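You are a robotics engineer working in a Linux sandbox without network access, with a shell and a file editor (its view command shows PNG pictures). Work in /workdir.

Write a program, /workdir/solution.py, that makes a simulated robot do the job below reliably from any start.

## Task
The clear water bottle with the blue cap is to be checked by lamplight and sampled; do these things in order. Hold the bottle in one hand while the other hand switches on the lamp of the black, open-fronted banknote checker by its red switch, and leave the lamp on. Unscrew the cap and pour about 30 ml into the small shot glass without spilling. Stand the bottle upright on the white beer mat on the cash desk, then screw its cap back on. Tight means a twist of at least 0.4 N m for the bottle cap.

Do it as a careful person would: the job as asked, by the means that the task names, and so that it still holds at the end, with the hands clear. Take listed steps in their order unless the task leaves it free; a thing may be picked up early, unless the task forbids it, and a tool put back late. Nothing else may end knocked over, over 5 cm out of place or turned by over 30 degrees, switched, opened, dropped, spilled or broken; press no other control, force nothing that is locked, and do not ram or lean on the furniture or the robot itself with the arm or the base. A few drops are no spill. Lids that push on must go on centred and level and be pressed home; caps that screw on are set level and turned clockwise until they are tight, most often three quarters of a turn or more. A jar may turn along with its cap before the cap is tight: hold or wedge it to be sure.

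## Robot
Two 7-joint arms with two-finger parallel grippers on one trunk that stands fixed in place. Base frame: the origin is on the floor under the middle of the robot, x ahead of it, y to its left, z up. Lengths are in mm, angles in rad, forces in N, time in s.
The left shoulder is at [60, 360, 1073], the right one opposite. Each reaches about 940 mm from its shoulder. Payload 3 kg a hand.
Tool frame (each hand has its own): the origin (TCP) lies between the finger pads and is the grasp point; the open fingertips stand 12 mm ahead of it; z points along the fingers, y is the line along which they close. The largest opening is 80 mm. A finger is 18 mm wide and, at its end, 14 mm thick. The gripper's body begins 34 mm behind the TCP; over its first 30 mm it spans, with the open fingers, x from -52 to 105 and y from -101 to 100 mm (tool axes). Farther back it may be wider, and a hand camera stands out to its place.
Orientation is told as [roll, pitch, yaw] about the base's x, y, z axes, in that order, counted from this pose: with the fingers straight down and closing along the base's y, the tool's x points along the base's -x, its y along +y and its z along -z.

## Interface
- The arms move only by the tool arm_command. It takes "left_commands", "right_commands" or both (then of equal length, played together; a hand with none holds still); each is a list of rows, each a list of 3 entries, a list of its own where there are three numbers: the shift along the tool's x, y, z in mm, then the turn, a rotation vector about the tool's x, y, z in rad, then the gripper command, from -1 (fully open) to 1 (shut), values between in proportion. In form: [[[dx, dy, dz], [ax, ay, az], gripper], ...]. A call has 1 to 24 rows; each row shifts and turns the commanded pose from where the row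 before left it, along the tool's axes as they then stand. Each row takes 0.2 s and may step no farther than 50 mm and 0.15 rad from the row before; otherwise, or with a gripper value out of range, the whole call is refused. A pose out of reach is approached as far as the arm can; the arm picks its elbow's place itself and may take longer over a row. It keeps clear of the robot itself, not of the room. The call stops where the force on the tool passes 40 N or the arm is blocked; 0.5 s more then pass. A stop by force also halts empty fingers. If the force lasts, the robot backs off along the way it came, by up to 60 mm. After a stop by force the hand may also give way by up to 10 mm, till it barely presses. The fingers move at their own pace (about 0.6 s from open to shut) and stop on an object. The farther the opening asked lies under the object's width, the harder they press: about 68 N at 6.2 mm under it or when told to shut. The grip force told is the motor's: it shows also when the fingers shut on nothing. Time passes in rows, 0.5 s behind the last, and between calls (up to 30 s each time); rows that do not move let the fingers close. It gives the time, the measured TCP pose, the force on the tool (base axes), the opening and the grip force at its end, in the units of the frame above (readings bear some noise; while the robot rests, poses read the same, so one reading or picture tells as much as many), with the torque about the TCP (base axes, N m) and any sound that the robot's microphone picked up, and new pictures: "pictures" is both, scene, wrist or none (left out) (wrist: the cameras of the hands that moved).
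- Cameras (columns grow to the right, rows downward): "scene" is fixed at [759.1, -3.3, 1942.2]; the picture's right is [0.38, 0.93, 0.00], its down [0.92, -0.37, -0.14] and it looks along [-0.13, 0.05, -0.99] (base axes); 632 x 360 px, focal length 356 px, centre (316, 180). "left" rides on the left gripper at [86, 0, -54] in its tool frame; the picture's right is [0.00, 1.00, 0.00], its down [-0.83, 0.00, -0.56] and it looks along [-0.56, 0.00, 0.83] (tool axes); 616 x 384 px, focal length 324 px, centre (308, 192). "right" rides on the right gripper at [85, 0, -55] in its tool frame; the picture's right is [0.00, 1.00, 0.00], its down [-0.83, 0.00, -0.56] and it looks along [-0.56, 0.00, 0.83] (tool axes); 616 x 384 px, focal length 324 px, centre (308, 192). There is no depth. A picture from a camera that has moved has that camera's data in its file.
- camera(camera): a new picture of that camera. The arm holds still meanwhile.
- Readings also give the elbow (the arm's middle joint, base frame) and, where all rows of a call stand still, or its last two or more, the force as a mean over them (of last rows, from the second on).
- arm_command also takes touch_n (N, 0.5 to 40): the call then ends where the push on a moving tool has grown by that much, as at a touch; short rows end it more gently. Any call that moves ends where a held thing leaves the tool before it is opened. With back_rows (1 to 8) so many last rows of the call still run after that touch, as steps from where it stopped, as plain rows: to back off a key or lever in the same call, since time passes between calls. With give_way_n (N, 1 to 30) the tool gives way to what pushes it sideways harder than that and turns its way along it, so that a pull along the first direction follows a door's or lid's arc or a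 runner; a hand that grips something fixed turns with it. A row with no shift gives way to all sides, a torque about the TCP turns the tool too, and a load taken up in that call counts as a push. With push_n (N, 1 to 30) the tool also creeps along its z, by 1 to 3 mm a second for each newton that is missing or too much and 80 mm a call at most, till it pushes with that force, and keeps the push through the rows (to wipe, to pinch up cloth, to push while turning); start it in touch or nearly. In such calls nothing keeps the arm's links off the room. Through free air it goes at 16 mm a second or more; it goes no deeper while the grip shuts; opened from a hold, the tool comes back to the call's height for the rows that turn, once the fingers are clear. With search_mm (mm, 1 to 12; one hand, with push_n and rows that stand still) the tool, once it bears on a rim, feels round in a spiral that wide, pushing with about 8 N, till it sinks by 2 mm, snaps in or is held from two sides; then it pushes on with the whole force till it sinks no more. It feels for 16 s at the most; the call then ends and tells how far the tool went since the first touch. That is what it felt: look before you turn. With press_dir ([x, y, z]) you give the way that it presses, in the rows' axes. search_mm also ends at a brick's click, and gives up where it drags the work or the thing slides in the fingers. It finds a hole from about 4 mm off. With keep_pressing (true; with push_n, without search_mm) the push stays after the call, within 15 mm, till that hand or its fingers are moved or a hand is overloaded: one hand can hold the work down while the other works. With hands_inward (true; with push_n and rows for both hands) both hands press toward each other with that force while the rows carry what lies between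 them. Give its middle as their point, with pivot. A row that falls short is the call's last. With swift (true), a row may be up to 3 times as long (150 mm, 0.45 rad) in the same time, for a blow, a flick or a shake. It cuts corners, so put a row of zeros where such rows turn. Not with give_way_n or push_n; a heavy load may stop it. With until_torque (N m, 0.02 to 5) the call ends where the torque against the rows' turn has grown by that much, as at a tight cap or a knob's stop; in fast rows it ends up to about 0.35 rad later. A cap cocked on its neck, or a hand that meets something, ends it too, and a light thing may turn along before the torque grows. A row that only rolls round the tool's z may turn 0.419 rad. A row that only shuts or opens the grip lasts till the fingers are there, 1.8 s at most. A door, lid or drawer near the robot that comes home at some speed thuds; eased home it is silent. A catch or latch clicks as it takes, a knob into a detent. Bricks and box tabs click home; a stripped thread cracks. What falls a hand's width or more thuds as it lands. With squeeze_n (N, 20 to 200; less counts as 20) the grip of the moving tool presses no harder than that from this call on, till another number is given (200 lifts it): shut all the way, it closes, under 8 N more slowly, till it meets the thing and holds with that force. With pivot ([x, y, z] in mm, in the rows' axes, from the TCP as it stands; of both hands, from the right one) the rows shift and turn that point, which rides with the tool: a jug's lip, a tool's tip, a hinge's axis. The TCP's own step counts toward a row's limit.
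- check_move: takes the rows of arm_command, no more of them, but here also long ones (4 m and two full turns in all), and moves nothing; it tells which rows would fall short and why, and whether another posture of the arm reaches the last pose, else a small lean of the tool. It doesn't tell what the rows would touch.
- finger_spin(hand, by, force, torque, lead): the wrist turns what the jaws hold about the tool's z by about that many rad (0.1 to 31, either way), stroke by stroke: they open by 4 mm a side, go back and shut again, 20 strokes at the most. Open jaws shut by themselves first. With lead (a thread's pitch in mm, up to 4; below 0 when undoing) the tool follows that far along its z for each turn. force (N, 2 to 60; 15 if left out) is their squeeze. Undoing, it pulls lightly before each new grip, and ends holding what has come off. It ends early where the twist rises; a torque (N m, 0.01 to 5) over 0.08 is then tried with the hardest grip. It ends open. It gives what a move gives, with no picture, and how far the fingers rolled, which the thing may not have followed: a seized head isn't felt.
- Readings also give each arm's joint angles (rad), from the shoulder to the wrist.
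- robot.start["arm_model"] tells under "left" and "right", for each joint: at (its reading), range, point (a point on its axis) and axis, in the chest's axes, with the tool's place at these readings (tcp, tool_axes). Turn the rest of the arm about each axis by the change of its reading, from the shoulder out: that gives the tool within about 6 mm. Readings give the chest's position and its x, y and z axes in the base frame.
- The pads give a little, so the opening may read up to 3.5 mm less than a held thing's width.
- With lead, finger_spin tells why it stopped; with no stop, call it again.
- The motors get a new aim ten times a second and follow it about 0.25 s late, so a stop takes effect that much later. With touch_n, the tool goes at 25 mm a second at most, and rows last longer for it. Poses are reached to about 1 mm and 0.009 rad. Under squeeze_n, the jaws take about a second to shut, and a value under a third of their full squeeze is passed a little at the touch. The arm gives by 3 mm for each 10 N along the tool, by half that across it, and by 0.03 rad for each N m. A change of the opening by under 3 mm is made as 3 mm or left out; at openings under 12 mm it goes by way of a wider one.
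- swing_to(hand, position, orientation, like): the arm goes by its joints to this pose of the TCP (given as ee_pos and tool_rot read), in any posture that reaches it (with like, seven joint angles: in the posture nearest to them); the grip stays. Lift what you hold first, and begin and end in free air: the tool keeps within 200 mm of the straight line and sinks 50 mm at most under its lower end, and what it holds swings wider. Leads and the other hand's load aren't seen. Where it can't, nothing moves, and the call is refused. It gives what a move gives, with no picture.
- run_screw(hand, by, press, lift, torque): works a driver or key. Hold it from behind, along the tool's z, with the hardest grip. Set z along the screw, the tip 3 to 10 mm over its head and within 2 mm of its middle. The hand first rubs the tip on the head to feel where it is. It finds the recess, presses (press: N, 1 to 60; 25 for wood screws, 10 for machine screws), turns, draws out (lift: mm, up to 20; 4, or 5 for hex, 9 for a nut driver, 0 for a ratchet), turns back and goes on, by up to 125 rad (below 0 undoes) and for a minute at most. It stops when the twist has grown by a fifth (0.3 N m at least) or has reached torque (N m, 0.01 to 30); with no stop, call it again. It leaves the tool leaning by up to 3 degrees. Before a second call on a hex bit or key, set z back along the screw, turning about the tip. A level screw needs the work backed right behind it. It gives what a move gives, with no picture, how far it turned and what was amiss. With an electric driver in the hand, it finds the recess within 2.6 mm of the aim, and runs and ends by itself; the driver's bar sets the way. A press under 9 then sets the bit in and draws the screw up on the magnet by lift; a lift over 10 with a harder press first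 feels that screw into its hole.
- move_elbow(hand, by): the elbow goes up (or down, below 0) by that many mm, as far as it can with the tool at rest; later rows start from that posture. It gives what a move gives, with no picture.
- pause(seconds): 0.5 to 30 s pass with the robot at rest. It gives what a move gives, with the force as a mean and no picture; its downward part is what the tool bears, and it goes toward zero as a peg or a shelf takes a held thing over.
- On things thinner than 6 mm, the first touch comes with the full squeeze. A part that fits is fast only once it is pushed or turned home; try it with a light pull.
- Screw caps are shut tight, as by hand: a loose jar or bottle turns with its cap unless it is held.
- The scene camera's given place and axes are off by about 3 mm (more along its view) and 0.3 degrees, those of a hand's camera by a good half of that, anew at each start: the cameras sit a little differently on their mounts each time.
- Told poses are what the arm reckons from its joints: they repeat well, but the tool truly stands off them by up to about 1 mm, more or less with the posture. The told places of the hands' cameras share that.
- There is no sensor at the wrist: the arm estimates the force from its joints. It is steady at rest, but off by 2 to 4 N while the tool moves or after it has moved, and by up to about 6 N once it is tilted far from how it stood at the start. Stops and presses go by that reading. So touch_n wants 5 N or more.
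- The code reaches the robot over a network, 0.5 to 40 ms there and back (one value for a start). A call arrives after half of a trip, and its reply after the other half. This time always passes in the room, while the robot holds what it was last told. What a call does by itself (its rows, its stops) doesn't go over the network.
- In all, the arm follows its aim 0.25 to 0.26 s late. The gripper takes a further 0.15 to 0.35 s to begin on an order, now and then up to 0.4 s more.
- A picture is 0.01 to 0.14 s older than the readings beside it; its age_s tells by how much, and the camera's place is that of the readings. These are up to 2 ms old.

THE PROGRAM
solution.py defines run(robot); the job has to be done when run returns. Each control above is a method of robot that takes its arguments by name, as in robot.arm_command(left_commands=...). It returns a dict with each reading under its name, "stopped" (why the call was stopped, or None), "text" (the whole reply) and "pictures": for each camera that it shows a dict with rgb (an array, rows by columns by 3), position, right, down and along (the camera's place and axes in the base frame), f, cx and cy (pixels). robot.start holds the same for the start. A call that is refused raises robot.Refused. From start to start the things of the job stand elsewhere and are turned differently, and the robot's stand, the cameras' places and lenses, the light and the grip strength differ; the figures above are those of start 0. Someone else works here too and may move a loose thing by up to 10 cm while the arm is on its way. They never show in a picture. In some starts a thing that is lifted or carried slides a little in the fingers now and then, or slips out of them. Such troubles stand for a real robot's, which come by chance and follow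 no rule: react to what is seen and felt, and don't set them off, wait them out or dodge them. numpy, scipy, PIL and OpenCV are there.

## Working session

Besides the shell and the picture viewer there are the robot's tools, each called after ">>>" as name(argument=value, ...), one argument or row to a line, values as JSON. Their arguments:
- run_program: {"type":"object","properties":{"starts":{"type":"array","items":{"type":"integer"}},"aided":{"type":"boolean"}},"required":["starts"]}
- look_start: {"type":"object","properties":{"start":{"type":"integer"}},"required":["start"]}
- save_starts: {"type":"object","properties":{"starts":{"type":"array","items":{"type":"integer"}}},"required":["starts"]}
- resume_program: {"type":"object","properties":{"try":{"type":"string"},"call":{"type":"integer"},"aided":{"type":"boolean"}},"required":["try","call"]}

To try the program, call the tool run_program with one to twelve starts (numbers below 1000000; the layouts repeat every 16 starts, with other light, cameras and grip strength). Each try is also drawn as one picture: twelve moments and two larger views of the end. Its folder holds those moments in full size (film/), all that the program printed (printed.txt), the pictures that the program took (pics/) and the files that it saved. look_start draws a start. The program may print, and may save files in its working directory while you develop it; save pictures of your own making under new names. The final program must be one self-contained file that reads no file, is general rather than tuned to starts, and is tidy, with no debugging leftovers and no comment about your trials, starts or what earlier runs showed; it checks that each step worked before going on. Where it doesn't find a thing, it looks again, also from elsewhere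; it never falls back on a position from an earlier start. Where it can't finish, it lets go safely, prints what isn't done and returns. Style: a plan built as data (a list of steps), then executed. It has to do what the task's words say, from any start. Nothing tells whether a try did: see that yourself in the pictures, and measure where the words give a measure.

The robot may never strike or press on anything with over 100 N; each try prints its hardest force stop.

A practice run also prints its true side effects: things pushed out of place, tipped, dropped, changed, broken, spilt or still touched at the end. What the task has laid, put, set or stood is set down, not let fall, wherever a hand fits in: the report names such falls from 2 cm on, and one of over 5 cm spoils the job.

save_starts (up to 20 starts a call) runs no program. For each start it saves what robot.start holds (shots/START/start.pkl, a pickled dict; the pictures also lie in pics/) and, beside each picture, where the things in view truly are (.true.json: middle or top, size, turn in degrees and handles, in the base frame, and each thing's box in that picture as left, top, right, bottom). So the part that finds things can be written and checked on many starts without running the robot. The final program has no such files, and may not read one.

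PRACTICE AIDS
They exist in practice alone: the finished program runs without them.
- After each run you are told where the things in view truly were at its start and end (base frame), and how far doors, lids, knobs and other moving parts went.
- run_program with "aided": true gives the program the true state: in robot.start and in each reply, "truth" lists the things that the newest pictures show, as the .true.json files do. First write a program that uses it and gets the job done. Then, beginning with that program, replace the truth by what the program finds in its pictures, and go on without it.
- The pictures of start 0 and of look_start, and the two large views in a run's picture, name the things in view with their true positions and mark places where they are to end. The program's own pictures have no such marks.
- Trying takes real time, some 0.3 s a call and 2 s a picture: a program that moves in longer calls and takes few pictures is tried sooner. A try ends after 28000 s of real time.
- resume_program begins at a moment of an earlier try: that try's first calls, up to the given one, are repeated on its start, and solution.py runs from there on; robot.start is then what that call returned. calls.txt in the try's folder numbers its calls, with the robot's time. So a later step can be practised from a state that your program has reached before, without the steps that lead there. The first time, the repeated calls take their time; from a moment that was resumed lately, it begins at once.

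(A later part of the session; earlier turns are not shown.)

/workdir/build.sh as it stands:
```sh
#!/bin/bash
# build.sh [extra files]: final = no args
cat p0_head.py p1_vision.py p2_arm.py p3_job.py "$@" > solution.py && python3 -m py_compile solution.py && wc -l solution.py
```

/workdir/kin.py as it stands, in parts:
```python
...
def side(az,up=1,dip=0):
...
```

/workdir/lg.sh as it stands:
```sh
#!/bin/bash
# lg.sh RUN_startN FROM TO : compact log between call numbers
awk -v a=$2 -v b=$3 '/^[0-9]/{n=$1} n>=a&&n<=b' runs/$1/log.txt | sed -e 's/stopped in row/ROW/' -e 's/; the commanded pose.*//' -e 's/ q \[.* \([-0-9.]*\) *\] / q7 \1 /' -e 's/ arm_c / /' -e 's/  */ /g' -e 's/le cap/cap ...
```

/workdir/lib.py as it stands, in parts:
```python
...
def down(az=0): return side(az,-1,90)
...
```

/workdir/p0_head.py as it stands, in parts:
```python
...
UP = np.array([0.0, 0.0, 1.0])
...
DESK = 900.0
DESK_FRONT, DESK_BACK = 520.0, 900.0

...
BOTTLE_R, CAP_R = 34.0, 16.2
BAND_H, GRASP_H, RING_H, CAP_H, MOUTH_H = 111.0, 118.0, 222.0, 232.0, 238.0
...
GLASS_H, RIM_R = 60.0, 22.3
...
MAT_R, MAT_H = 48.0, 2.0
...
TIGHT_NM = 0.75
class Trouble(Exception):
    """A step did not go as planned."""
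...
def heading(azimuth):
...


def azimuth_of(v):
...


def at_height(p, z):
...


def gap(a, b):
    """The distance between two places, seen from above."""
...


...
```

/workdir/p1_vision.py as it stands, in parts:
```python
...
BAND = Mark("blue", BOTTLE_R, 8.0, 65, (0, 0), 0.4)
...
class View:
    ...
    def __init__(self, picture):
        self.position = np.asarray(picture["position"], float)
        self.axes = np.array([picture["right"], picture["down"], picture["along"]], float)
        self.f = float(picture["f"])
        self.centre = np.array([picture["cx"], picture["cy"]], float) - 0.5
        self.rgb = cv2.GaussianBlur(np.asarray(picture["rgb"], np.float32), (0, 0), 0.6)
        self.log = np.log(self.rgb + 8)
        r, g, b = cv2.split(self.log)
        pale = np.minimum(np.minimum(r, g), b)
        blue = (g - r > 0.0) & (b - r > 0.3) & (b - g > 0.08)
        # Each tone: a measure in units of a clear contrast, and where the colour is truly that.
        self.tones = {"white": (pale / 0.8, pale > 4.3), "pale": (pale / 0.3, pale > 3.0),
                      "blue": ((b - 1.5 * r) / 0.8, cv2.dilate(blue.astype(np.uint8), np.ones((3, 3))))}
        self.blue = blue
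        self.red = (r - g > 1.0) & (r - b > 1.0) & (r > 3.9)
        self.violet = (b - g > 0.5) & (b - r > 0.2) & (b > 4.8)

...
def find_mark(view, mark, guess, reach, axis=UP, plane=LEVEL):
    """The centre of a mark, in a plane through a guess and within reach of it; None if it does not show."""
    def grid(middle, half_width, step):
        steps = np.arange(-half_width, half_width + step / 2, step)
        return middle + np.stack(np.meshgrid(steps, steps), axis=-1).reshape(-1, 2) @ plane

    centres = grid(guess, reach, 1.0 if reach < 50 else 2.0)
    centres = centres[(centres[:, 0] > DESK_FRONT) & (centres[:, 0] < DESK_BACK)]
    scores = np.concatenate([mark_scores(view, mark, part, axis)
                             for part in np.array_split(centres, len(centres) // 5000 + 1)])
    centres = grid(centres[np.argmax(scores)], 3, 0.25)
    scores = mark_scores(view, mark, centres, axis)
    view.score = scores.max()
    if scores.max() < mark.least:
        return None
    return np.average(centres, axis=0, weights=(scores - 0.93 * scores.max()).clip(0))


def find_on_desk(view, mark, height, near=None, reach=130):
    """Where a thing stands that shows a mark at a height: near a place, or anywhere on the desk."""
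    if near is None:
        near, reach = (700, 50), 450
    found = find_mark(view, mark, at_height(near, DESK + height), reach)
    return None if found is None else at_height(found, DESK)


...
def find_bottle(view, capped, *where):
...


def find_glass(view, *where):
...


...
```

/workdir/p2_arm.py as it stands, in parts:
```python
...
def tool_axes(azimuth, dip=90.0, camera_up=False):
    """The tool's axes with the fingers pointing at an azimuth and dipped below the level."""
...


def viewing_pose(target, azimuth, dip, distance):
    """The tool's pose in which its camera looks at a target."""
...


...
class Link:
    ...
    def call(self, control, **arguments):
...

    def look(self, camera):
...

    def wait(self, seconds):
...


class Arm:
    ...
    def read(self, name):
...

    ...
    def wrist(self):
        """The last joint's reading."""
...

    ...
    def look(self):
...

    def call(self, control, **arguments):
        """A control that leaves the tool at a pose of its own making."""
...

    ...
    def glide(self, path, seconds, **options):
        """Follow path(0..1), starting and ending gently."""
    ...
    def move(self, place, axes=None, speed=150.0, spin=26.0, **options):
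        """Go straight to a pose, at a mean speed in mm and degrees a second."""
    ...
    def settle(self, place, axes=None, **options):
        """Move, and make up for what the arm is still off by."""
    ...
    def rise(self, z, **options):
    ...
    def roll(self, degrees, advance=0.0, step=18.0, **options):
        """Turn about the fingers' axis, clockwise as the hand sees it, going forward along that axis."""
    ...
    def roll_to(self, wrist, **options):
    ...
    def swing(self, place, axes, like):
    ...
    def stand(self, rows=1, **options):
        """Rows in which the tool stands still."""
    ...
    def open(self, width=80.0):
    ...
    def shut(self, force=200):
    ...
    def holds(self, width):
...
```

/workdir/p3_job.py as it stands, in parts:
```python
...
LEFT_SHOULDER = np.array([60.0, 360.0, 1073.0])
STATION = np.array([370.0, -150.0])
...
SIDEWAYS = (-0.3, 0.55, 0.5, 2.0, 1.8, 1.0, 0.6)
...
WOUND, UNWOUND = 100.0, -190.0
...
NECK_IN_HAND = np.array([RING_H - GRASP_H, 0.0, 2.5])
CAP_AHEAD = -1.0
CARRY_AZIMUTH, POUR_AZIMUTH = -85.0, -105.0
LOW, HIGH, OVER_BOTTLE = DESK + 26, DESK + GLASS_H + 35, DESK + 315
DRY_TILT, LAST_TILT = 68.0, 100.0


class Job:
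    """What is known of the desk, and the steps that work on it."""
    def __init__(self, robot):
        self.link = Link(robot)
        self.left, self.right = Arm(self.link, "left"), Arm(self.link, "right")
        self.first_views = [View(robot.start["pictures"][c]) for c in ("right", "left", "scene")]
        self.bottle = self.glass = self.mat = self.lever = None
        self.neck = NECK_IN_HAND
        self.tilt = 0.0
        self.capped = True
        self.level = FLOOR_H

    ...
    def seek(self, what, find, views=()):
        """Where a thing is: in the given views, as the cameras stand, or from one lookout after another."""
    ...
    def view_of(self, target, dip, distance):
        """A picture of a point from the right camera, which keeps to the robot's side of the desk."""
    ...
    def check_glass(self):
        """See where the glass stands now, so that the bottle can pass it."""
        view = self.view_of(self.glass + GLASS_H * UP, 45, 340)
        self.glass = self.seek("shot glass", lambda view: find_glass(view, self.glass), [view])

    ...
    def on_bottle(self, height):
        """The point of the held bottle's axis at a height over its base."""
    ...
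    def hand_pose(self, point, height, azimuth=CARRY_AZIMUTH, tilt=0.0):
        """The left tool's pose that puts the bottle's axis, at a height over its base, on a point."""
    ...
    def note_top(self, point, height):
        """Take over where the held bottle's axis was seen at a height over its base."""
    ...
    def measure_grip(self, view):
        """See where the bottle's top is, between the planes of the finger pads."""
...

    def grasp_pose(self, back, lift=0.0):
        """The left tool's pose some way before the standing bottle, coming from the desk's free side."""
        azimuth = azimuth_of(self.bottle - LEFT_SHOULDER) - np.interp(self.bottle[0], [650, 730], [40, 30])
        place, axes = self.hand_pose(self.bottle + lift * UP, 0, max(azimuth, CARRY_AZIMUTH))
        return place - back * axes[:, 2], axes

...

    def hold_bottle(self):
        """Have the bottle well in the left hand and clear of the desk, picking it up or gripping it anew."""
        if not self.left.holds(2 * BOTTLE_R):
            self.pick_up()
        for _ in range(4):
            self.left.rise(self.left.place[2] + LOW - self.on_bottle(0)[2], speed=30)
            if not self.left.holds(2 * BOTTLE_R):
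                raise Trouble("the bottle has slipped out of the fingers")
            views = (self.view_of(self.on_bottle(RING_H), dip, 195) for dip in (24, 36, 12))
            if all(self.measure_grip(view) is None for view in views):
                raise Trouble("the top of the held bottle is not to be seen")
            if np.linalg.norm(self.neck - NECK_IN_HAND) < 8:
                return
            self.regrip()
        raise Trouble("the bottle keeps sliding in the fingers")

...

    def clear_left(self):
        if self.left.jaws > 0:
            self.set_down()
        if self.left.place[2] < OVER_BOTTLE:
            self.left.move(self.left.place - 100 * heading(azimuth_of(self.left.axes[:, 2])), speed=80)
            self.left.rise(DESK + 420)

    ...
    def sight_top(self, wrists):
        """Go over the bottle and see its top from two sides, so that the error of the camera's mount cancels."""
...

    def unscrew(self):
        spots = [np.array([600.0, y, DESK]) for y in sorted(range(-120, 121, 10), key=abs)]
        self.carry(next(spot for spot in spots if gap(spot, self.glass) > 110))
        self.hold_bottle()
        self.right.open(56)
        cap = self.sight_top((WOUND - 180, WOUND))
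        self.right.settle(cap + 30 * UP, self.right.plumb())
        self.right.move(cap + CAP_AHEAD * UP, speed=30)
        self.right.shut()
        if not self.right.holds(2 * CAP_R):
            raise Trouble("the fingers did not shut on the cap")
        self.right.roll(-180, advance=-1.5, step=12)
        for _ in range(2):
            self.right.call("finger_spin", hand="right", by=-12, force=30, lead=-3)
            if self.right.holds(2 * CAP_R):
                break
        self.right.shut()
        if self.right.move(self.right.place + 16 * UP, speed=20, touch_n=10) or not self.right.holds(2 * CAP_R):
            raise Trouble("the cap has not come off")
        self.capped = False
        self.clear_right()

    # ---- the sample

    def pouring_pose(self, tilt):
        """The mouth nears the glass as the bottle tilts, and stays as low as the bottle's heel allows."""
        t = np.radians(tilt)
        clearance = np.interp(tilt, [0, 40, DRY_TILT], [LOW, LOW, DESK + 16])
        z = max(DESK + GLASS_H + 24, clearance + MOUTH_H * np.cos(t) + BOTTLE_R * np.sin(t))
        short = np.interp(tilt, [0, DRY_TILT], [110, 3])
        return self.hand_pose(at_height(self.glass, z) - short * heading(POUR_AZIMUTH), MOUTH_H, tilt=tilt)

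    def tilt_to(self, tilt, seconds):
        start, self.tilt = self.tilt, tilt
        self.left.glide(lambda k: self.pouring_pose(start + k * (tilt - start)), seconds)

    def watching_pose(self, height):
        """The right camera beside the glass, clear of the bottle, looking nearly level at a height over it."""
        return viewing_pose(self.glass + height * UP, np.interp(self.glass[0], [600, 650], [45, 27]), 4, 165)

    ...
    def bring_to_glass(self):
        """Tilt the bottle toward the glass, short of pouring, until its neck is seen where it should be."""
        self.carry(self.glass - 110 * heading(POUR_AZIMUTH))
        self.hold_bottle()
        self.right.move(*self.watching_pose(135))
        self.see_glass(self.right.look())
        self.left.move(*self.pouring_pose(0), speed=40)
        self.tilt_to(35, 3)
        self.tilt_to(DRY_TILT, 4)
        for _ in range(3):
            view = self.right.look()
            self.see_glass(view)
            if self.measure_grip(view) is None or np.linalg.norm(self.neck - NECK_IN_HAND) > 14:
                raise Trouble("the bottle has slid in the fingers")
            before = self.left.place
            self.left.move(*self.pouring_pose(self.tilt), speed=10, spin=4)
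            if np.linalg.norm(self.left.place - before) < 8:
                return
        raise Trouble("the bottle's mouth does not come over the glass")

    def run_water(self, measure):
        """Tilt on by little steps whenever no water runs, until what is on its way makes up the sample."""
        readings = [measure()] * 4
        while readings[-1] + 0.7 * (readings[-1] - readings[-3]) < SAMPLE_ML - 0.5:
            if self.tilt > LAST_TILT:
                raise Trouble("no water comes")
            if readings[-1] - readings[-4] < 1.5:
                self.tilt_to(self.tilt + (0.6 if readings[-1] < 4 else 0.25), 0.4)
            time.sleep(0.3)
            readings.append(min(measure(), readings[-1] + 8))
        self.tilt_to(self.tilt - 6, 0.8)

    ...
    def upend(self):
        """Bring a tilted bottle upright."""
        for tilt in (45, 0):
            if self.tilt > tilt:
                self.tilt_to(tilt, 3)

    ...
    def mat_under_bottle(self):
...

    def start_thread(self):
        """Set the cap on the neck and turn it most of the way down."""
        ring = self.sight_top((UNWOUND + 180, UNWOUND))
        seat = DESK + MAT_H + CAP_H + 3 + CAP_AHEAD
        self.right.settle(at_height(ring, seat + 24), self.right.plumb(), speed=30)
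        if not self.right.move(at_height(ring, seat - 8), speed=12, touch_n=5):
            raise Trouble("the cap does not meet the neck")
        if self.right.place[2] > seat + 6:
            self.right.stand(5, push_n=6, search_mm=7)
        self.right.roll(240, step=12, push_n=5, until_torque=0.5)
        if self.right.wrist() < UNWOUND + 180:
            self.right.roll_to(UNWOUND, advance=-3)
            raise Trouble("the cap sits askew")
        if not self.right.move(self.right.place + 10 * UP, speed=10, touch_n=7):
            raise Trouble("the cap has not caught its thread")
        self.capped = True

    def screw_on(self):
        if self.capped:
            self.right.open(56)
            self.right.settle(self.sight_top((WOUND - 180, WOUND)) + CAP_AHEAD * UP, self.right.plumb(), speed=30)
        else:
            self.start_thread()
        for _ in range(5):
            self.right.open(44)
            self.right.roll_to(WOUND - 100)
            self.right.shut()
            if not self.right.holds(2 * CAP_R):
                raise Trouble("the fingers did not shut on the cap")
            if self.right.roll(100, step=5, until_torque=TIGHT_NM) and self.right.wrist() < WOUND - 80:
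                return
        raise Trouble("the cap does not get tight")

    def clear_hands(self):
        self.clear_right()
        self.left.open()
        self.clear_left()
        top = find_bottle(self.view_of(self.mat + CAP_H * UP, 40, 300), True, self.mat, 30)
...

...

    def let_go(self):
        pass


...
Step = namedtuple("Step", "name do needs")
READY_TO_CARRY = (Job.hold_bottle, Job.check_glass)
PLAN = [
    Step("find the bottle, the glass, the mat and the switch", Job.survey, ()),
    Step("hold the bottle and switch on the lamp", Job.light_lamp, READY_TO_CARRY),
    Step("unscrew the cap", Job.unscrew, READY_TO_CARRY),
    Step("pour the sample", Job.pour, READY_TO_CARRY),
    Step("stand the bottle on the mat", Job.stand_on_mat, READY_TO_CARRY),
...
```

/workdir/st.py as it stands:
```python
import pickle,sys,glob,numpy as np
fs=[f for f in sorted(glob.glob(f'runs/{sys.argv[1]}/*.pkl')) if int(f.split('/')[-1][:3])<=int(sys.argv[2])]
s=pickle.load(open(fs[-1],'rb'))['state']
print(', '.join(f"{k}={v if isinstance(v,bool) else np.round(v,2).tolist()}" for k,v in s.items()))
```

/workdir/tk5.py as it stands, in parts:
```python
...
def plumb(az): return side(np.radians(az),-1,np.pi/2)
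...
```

View /workdir/v/caps.png

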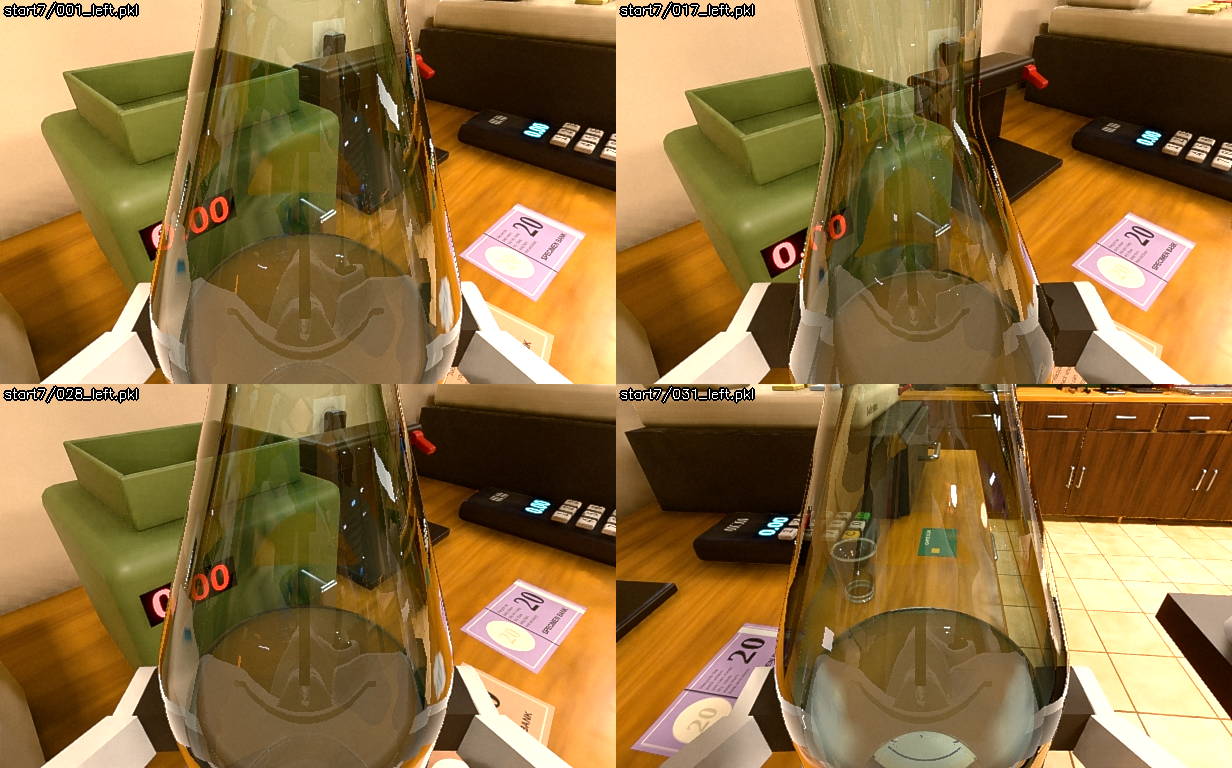

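```bash
cd /workdir && cp p3_job.py p3_v2.py && python3 - <<'E'
s=open('p1_vision.py').read()
old=s[s.index('    def grid(middle, half_width, step):'):s.index('    scores = np.concatenate([mark_scores')]
new='''    def grid(middle, half_widths, step):
        steps = [np.arange(-half, half + step / 2, step) for half in np.broadcast_to(half_widths, 2)]
        return middle + np.stack(np.meshgrid(*steps), axis=-1).reshape(-1, 2) @ plane

    centres = grid(guess, reach, 1.0 if np.max(reach) < 50 else 2.0)
'''
s=s.replace(old,new)
s=s.replace('''def find_on_desk(view, mark, height, near=None, reach=130):
    """Where a thing stands that shows a mark at a height: near a place, or anywhere on the desk."""
    if near is None:
        near, reach = (700, 50), 450
''','''def find_on_desk(view, mark, height, near=DESK_MIDDLE, reach=DESK_REACH):
    """Where a thing stands that shows a mark at a height: near a place, or anywhere on the desk."""
''')
s=s.replace("        self.blue = blue\n","")
open('p1_vision.py','w').write(s)

s=open('p0_head.py').read()
s=s.replace("DESK_FRONT, DESK_BACK = 520.0, 900.0","DESK_MIDDLE, DESK_REACH = (710, 50), (190, 450)")
open('p0_head.py','w').write(s)

s=open('p3_job.py').read()
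s=s.replace("lambda view: find_glass(view, self.glass), [view])","lambda view: find_glass(view, self.glass, 130), [view])")
a=s.index("    def grasp_pose(self"); b=s.index("    def clear_left(self)")
s=s[:a]+'''    def see_top(self):
        views = (self.view_of(self.on_bottle(RING_H), dip, 195) for dip in (24, 36, 12))
        if all(self.measure_grip(view) is None for view in views):
            raise Trouble("the top of the bottle is not to be seen")

    def grasp_pose(self, back, lift=0.0):
        """The left tool's pose some way before the standing bottle, coming from the desk's free side."""
        azimuth = azimuth_of(self.bottle - LEFT_SHOULDER) - np.interp(self.bottle[0], [650, 730], [40, 30])
        place, axes = self.hand_pose(self.bottle + lift * UP, 0, max(azimuth, CARRY_AZIMUTH))
        return place - back * axes[:, 2], axes

    def pick_up(self):
        self.clear_left()
        self.neck = NECK_IN_HAND
        self.left.swing(*self.grasp_pose(120, 310), SIDEWAYS)
        for _ in range(3):
            self.left.move(*self.grasp_pose(120, 170))
            expected = self.bottle
            self.bottle = self.seek("bottle", lambda view: find_bottle(view, self.capped, expected, 130),
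                                    [self.left.look()])
            if gap(self.bottle, expected) < 15:
                break
        for back in (110, 65):
            self.left.move(*self.grasp_pose(back))
            seen = find_on_desk(self.left.look(), BAND, BAND_H, self.bottle, 15)
            if seen is None:
                raise Trouble("the bottle is not in front of the hand")
            self.bottle = seen
        self.grip_bottle()

    def grip_bottle(self, force=FIRM):
        self.neck = NECK_IN_HAND
        self.left.move(*self.hand_pose(self.bottle, 0, azimuth_of(self.left.axes[:, 2])), speed=50)
        self.left.shut(force)
        if not self.left.holds(2 * BOTTLE_R):
            raise Trouble("the fingers did not shut on the bottle")

    def set_down(self):
        """Lower the bottle until it stands, and open the fingers round it."""
        self.bottle = at_height(self.on_bottle(0), DESK)
        if self.left.read("width") > 15:
            lowest = at_height(self.left.place, DESK + GRASP_H - 15)
            if not self.left.move(lowest, speed=10, touch_n=5):
                raise Trouble("the bottle does not come to stand")
        self.left.open()

    def regrip(self, force=FIRM):
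        """Stand the bottle down, give it room to right itself, and take it where it is then seen."""
        self.set_down()
        self.left.move(self.left.place - 12 * self.left.axes[:, 2], speed=30)
        self.note_top(self.bottle, 0)
        self.see_top()
        self.bottle = at_height(self.on_bottle(0), DESK)
        self.grip_bottle(force)

    def hold_bottle(self):
        """Have the bottle well in the left hand and clear of the desk, picking it up or gripping it anew."""
        if not self.left.holds(2 * BOTTLE_R):
            self.pick_up()
        for _ in range(4):
            self.left.rise(self.left.place[2] + LOW - self.on_bottle(0)[2], speed=30)
            if not self.left.holds(2 * BOTTLE_R):
                raise Trouble("the bottle has slipped out of the fingers")
            self.see_top()
            raised, _, outward = self.neck - NECK_IN_HAND
            if raised > -10 and -8 < outward < 5:
                return
            self.regrip()
        raise Trouble("the bottle keeps sliding in the fingers")

    def carry(self, place, azimuth=CARRY_AZIMUTH):
        """Carry the upright bottle to above a place, by the desk's clear front: over the glass if that is
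        in the way, or else low and feeling for a drag."""
        way = [self.on_bottle(0), at_height(place, LOW)]
        if way[0][0] > 720 and gap(*way) > 60:
            way.insert(1, at_height((700, way[0][1]), LOW))
        passed = np.vstack([np.linspace(a, b, 40) for a, b in zip(way, way[1:])])
        low = min(gap(p, self.glass) for p in passed) > BOTTLE_R + RIM_R + 20
        options = {"speed": 22, "touch_n": 8} if low else {"speed": 70}
        z = LOW if low else HIGH
        stops = [(at_height(p, z), azimuth_of(self.left.axes[:, 2])) for p in way[:-1]]
        for stop, facing in stops + [(at_height(place, z), azimuth), (way[-1], azimuth)]:
            if np.linalg.norm(stop - self.on_bottle(0)) > 6:
                if self.left.move(*self.hand_pose(stop, 0, facing), **options):
                    raise Trouble("the bottle has touched something on its way")

'''+s[b:]
s=s.replace('''    def clear_left(self):
        if self.left.jaws > 0:
''','''    def clear_left(self):
        if self.left.jaws > 0:
''')
s=s.replace("DRY_TILT, LAST_TILT = 68.0, 100.0","DRY_TILT, LAST_TILT = 68.0, 100.0\nFIRM, GENTLE = 200, 40")
s=s.replace("        self.regrip()\n        mat = self.mat_under_bottle()","        self.regrip(GENTLE)\n        mat = self.mat_under_bottle()")
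open('p3_job.py','w').write(s)
E
./build.sh; python3 st.py 014_start29 262; ./lg.sh 014_start29 256 312 230 | sed 's/hold_bottle/hb/; s/true bottle \[[^]]*\]/b/; s/screw_on:[0-9]*\///' | cut -c1-215
```

```text
891 solution.py
bottle=[671.12, -204.81, 900.0], glass=[563.24, -215.34, 900.0], mat=[670.98, -203.73, 900.0], lever=[958.88, -199.75, 1024.5], neck=[104.0, 0.0, 2.5], capped=False, level=41.75

257 t186.1 stand_on_mat:791/regrip:561/grip_bottle:544 l [ 670.7 -202.6 1017.5] F [-2.6 1.2 0. ] Tz 0.38 w 67.2 31.1 q7 0.8  | b tilt 0 yaw -10 in hand [ 3.5 -0.9 4.5] cap [ 469 -168 1122] tilt 16 yaw 42
259 t187.1 stand_on_mat:792/mat_under_bottle:779/view_of:475 r [ 465.5 -166.9 1128.1] F [ 1.9 -0.1 -0.3] Tz -0.16 w 67.2 31.1 q7 0.7  | b tilt 0 yaw -10 in hand [ 3.5 -0.8 4.6] cap [ 469 -168 1122] tilt 
261 stand_on_mat:792/mat_under_bottle:779/view_of:476 look right | b tilt 0 yaw -10 in hand [ 3.5 -0.8 4.6] cap [ 469 -168 1122] tilt 16 yaw 42 in hand [-1.9 -0.5 6.9]
 find MAT_FRONT [ 670.8 -204.4 902. ] score 0.82 err [ 0.8 -0.4 0. ]
262 t188.1 start_thread:798/sight_top:652 r [ 466.1 -167.4 1183.1] F [ 1.1 -0.4 -0.2] Tz -0.19 w 67.2 31.1 q7 0.6  | b tilt 0 yaw -10 in hand [ 3.5 -0.8 4.6] cap [ 469 -168 1177] tilt 16 yaw
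264 t190.5 start_thread:798/sight_top:653 r [ 671.6 -206.6 1183.2] F [-0.4 1.5 -0.5] Tz 0.01 w 67.2 31.1 q7 -0.3  | b tilt 0 yaw -10 in hand [ 3.5 -1. 3.7] cap [ 673 -206 1176] tilt 0 yaw 80
266 t191.2 start_thread:798/sight_top:656 r [ 671.4 -206.5 1183.1] F [ 0.1 1.4 -0.1] Tz -0.01 w 67.2 31.1 q7 -0.2  | b tilt 0 yaw -10 in hand [ 3.5 -1. 3.7] cap [ 673 -206 1176] tilt 0 yaw 7
268 start_thread:798/sight_top:657 look right | b tilt 0 yaw -10 in hand [ 3.5 -1. 3.7] cap [ 673 -206 1176] tilt 0 yaw 76 in hand [-1.6 -0.2 7.1]
 find RING [ 672.9 -205.3 1121.5] score 0.99 err [ 0.9 0.7 -2.5]
269 t193.8 start_thread:798/sight_top:656 r [ 671.2 -205.6 1183.1] F [ 2.4 0.3 -1.2] Tz -0.14 w 67.2 31.1 q7 -3.3  | b tilt 0 yaw -10 in hand [ 3.5 -0.9 3.7] cap [ 670 -206 1176] tilt 0 yaw 
271 start_thread:798/sight_top:657 look right | b tilt 0 yaw -10 in hand [ 3.5 -0.9 3.7] cap [ 670 -206 1176] tilt 0 yaw -105 in hand [-1.2 -0.1 7.1]
 find RING [ 669.7 -205.8 1121.5] score 0.99 err [-2.3 0.2 -2.5]
 meeting_point [ 671.3 -205.5 1123.6]
272 t195.2 start_thread:800 r [ 671.6 -206.1 1164.9] F [1.1 0.7 0.8] Tz -0.11 w 67.2 31.1 q7 -3.3  | b tilt 0 yaw -10 in hand [ 3.5 -1. 3.7] cap [ 670 -207 1158] tilt 0 yaw -104 in hand [-1.
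274 t197.2 start_thread:801 r [ 671.3 -205.9 1155.7] F [0.2 0.3 0.7] Tz -0.14 w 67.2 31.1 q7 -3.3 ["ROW 7 (right hand): the force on the tool changed by as much as was asked | b tilt 0 yaw -
276 t203 start_thread:804 r [ 673.8 -205. 1144.1] F [ 0.9 -1.2 0.1] Tz -0.12 w 67.2 31.3 q7 -3.3 ['the right tool went since the first touch: [1.9, 0.8, -11.4]', 'ROW 5 (right hand): it sank and bears again, or is h
278 t207.9 start_thread:805 r [ 672.7 -204.5 1141.6] F [-1.8 1.1 5.1] Tz 0.11 w 67.2 31.3 q7 0.9  | b tilt 0 yaw -10 in hand [ 3.3 -0.5 4.5] cap [ 674 -205 1135] tilt 1 yaw 16 in hand [-1.4 
280 t209.5 start_thread:809 r [ 673.3 -204.3 1142. ] F [ 2.1 -1. -2.8] Tz 0.13 w 67.2 31.3 q7 0.9 ["ROW 5 (right hand): the force on the tool changed by as much as was asked | b tilt 1 yaw -
282 t210.6 screw_on:820 r [ 674.8 -204.8 1143. ] F [ 1.7 -0.2 -1.5] Tz -0.01 w 67.2 44.1 q7 0.9  | b tilt 1 yaw -10 in hand [ 3.3 -0.6 4.5] cap [ 674 -205 1135] tilt 1 yaw 15 in hand [ 0.5 -0.6 8. ]
284 t211.8 screw_on:821 r [ 673.8 -204.7 1142.5] F [ 0.6 -0.6 -0.4] Tz -0.01 w 67.2 44.1 q7  | b tilt 1 yaw -10 in hand [ 2.9 -0.5 4.6] cap [ 675 -205 1135] tilt 1 yaw 15 in hand [-1.1 -0.6 7.5]
286 t213.5 screw_on:822 r [ 674.3 -204.9 1142.7] F [ 1.4 -0.8 -0.1] Tz -0.04 w 67.2 31.3 q7  | b tilt 1 yaw -10 in hand [ 3.2 -0.3 4.5] cap [ 675 -205 1135] tilt 1 yaw 15 in hand [-0.7 -0.3 7.7]
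288 t215.8 screw_on:825 r [ 674.1 -204.8 1142.4] F [ 0.7 1.6 -0.2] Tz -0.15 w 67.2 31.3 q7 0.4 ['ROW 6 (right hand): the torque grew by the amount asked | b tilt 1 yaw -11 in hand [ 3.2 -0.8 4.6] cap [ 6
290 t216.9 screw_on:820 r [ 674.2 -204.8 1142.5] F [ 0.9 1.7 -0.2] Tz -0.05 w 67.2 44.3 q7 0.4  | b tilt 1 yaw -11 in hand [ 3.2 -0.8 4.6] cap [ 674 -205 1135] tilt 1 yaw -10 in hand [ 0.1 -0.2 7.5]
292 t217.8 screw_on:821 r [ 674.1 -204.5 1142.6] F [ 0.6 -0.6 0.8] Tz -0.12 w 67.2 44.3 q7  | b tilt 1 yaw -11 in hand [ 3.2 -1. 3.7] cap [ 674 -205 1135] tilt 1 yaw -11 in hand [ 0.2 -0.4 7.6]
294 t219.5 screw_on:822 r [ 674.1 -204.5 1142.5] F [ 0.7 -0.7 -0.4] Tz -0.17 w 67.2 31.3 q7  | b tilt 1 yaw -11 in hand [ 3.2 -0.9 3.8] cap [ 674 -205 1135] tilt 1 yaw -10 in hand [ 0.2 -0.4 7.5]
296 t220.5 screw_on:825 r [ 673.9 -204.2 1142.4] F [1.7 0.7 0.1] Tz -0.43 w 67.2 31.3 q7 0.1 ['ROW 3 (right hand): the torque grew by the amount asked | b tilt 1 yaw -12 in hand [ 3.1 -1. 4.2] cap [ 674 
298 t221.8 clear_hands:830/clear_right:602 r [ 673.9 -204.2 1142.5] F [ 0.9 -0.4 -0.4] Tz -0.12 w 67.2 56.3 q7 0.1  | b tilt 1 yaw -12 in hand [ 3.1 -0.4 4.3] cap [ 674 -204 1135] tilt 1 yaw -17 in hand 
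300 t223.3 clear_hands:830/clear_right:605 r [ 673.6 -204.5 1214.4] F [ 1.3 0.8 -0.2] Tz -0.1 w 67.2 56.3 q7 0.1  | b tilt 1 yaw -12 in hand [ 3.1 -0.4 4.3] cap [ 674 -204 1135] tilt 1 yaw -17 
302 t225.3 clear_hands:830/clear_right:609 r [ 479.6 -204. 1215.8] F [ 2.6 0.3 -0.5] Tz -0.12 w 67.2 56.3 q7 0.2  | b tilt 1 yaw -12 in hand [ 3.2 -0.5 4.2] cap [ 674 -204 1135] tilt 1 yaw -17 
304 t226.6 clear_hands:831 l [ 671.5 -200.7 1017.9] F [-1.6 0.7 1.2] Tz 0.29 w 80 56.3 q7 0.8  | b tilt 0 yaw -12 in hand [3.1 0.7 4.3] cap [ 671 -205 1134] tilt 0 yaw -17 
306 t228.5 clear_hands:832/clear_left:596 l [ 667.2 -101.3 1017.7] F [-2.5 0. 1. ] Tz 0.4 w 80 56.3 q7 0.8  | b tilt 0 yaw -12 cap [ 671 -205 1134] tilt 0 yaw -17 
308 t231.2 clear_hands:832/clear_left:597 l [ 667.7 -100.7 1320.2] F [-1. 0.7 1.1] Tz 0.15 w 80 56.3 q7 1.3  | b tilt 0 yaw -12 cap [ 671 -205 1134] tilt 0 yaw -17 
310 t232.8 clear_hands:833/view_of:475 r [ 466.5 -167.9 1359.8] F [ 1.2 0.2 -1. ] Tz -0.12 w 80 56.3 q7 0.6  | b tilt 0 yaw -12 cap [ 671 -205 1134] tilt 0 yaw -17 
312 clear_hands:833/view_of:476 look right | b tilt 0 yaw -12 cap [ 671 -205 1134] tilt 0 yaw -17 
 find SHUT_CAP [ 671.3 -205.2 1132. ] score 0.99 err [ 0.3 -0.2 -2. ]
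```

```bash
cd /workdir && python3 - <<'E'
s=open('p3_job.py').read()
s=s.replace("        self.tilt = 0.0\n","")
a=s.index("    def unscrew(self):"); b=s.index("    # ---- the sample")
s=s[:a]+'''    def free_spot(self, *things, room):
        """A place on the desk's front strip, before the robot, with room round it."""
        spots = [np.array([600.0, y, DESK]) for y in sorted(range(-200, 161, 10), key=abs)]
        return max(spots, key=lambda spot: min(room, *(gap(spot, thing) for thing in things)))

    def grip_cap(self, middle):
        self.right.settle(middle + CAP_AHEAD * UP, self.right.plumb(), speed=30)
        self.right.shut(FIRM)
        self.check_cap()

    def check_cap(self):
        if not self.right.holds(2 * CAP_R):
            raise Trouble("the cap is not between the fingers")

    def unscrew(self):
        self.carry(self.free_spot(self.glass, room=110))
        self.hold_bottle()
        self.right.open(56)
        cap = self.sight_top((WOUND - 180, WOUND))
        self.right.settle(cap + 30 * UP, self.right.plumb())
        self.grip_cap(cap)
        self.right.roll(-180, advance=-1.5, step=12)
        for _ in range(2):
            self.right.call("finger_spin", hand="right", by=-12, force=30, lead=-3)
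            if self.right.holds(2 * CAP_R):
                break
        self.right.shut(FIRM)
        if self.right.move(self.right.place + 16 * UP, speed=20, touch_n=10):
            raise Trouble("the cap has not come off")
        self.right.rise(OVER_BOTTLE, speed=60)
        self.check_cap()
        self.capped = False

'''+s[b:]
a=s.index("    def tilt_to(self"); b=s.index("    def watching_pose")
s=s[:a]+'''    def tilt(self):
        return np.degrees(np.arccos(min(self.left.axes[2, 0], 1)))

    def tilt_to(self, tilt, seconds):
        start = self.tilt()
        offset = self.left.place - self.pouring_pose(start)[0]

        def path(k):
            place, axes = self.pouring_pose(start + k * (tilt - start))
            return place + (1 - k) * offset, axes

        self.left.glide(path, seconds)

'''+s[b:]
s=s.replace("self.pouring_pose(self.tilt), speed=10","self.pouring_pose(DRY_TILT), speed=10")
s=s.replace("self.tilt > LAST","self.tilt() > LAST").replace("self.tilt + ","self.tilt() + ").replace("self.tilt - 6","self.tilt() - 6").replace("if self.tilt > tilt:","if self.tilt() > tilt + 5:")
a=s.index("    def start_thread(self"); b=s.index("    def clear_hands")
s=s[:a]+'''    def start_thread(self):
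        """Set the cap on the neck, grip it anew where it sits, and turn it most of the way down."""
        self.check_cap()
        seat = at_height(self.sight_top((UNWOUND + 180, UNWOUND)), DESK + MAT_H + CAP_H + 3)
        self.right.settle(seat + 28 * UP, self.right.plumb(), speed=30)
        if not self.right.move(seat - 8 * UP, speed=12, touch_n=5):
            raise Trouble("the cap does not meet the neck")
        self.right.stand(5, push_n=6, search_mm=7)
        if self.right.place[2] > seat[2] + 11:
            raise Trouble("the cap does not sink over the neck")
        self.right.open(44)
        self.grip_cap(seat)
        self.right.roll(240, step=12, push_n=5, until_torque=0.5)
        if self.right.wrist() < UNWOUND + 180:
            self.right.roll_to(UNWOUND, advance=-3)
            raise Trouble("the cap sits askew")
        if not self.right.move(self.right.place + 10 * UP, speed=10, touch_n=7):
            raise Trouble("the cap has not caught its thread")
        self.capped = True
        return seat - 3 * UP

    def screw_on(self):
        cap = self.sight_top((WOUND - 180, WOUND)) if self.capped else self.start_thread()
        for _ in range(5):
            self.right.open(44)
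            self.right.roll_to(WOUND - 100)
            self.grip_cap(cap)
            if self.right.roll(100, step=5, until_torque=TIGHT_NM) and self.right.wrist() < WOUND - 80:
                return
        raise Trouble("the cap does not get tight")

'''+s[b:]
s=s.replace('''    def let_go(self):
        pass
''','''    def lay_cap_down(self):
        if not self.capped and self.right.holds(2 * CAP_R):
            spot = self.free_spot(self.glass, self.bottle, room=170)
            self.right.move(at_height(spot, OVER_BOTTLE), tool_axes(0))
            self.right.move(spot + 35 * UP, speed=80)
            self.right.move(spot + 5 * UP, speed=10, touch_n=5)
            self.right.open(44)
            self.right.rise(OVER_BOTTLE, speed=80)

    def let_go(self):
        """Leave the bottle standing, the cap on the desk if it is off, and the hands clear."""
        for part in (self.upend, self.clear_right, self.clear_left, self.lay_cap_down):
            try:
                part()
            except Trouble as trouble:
                print(f"letting go: {trouble}")
''')
s=s.replace('''        """Lower the bottle until it stands, and open the fingers round it."""
''','''        """Lower the bottle until it stands, and open the fingers round it."""
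        if self.tilt() > 10:
            raise Trouble("the bottle is not upright")
''')
s=s.replace('''Step("pour the sample", Job.pour, READY_TO_CARRY)''','''Step("pour the sample", Job.pour, (Job.clear_right, *READY_TO_CARRY))''')
open('p3_job.py','w').write(s)
E
grep -n "tilt" p3_job.py | head -40
cat > x4.py <<'E'
_WATCH = True
ATTEMPTS = 3
def _levelpic(self):
    p = self.on_bottle(138)
    self.right.move(*viewing_pose(p, azimuth_of(p[:2] - STATION), 0, 185)); self.link.wait(1.5); self.right.look(); self.right.rise(1180)
Job.levelpic = _levelpic
_bring0 = Job.bring_to_glass
def _bring(self):
    self.carry(self.glass - 110 * heading(POUR_AZIMUTH)); self.levelpic(); _bring0(self)
Job.bring_to_glass = _bring
def _after(self): self.levelpic()
PLAN.insert(4, Step("levelpic", _after, ()))
E
./build.sh dev.py x4.py
```

```text
84:    def hand_pose(self, point, height, azimuth=CARRY_AZIMUTH, tilt=0.0):
86:        axes = turn(np.cross(UP, heading(POUR_AZIMUTH)), tilt) @ tool_axes(azimuth, 0, camera_up=True)
141:        if self.tilt() > 10:
299:    def pouring_pose(self, tilt):
300:        """The mouth nears the glass as the bottle tilts, and stays as low as the bottle's heel allows."""
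301:        t = np.radians(tilt)
302:        clearance = np.interp(tilt, [0, 40, DRY_TILT], [LOW, LOW, DESK + 16])
304:        short = np.interp(tilt, [0, DRY_TILT], [110, 3])
305:        return self.hand_pose(at_height(self.glass, z) - short * heading(POUR_AZIMUTH), MOUTH_H, tilt=tilt)
307:    def tilt(self):
310:    def tilt_to(self, tilt, seconds):
311:        start = self.tilt()
315:            place, axes = self.pouring_pose(start + k * (tilt - start))
337:        self.tilt_to(35, 3)
338:        self.tilt_to(DRY_TILT, 4)
354:            if self.tilt() > LAST_TILT:
357:                self.tilt_to(self.tilt() + (0.6 if readings[-1] < 4 else 0.25), 0.4)
360:        self.tilt_to(self.tilt() - 6, 0.8)
381:            self.tilt_to(self.tilt() + 5, 3)
389:        """Bring a tilted bottle upright."""
390:        for tilt in (45, 0):
391:            if self.tilt() > tilt + 5:
392:                self.tilt_to(tilt, 3)
1013 solution.py
```

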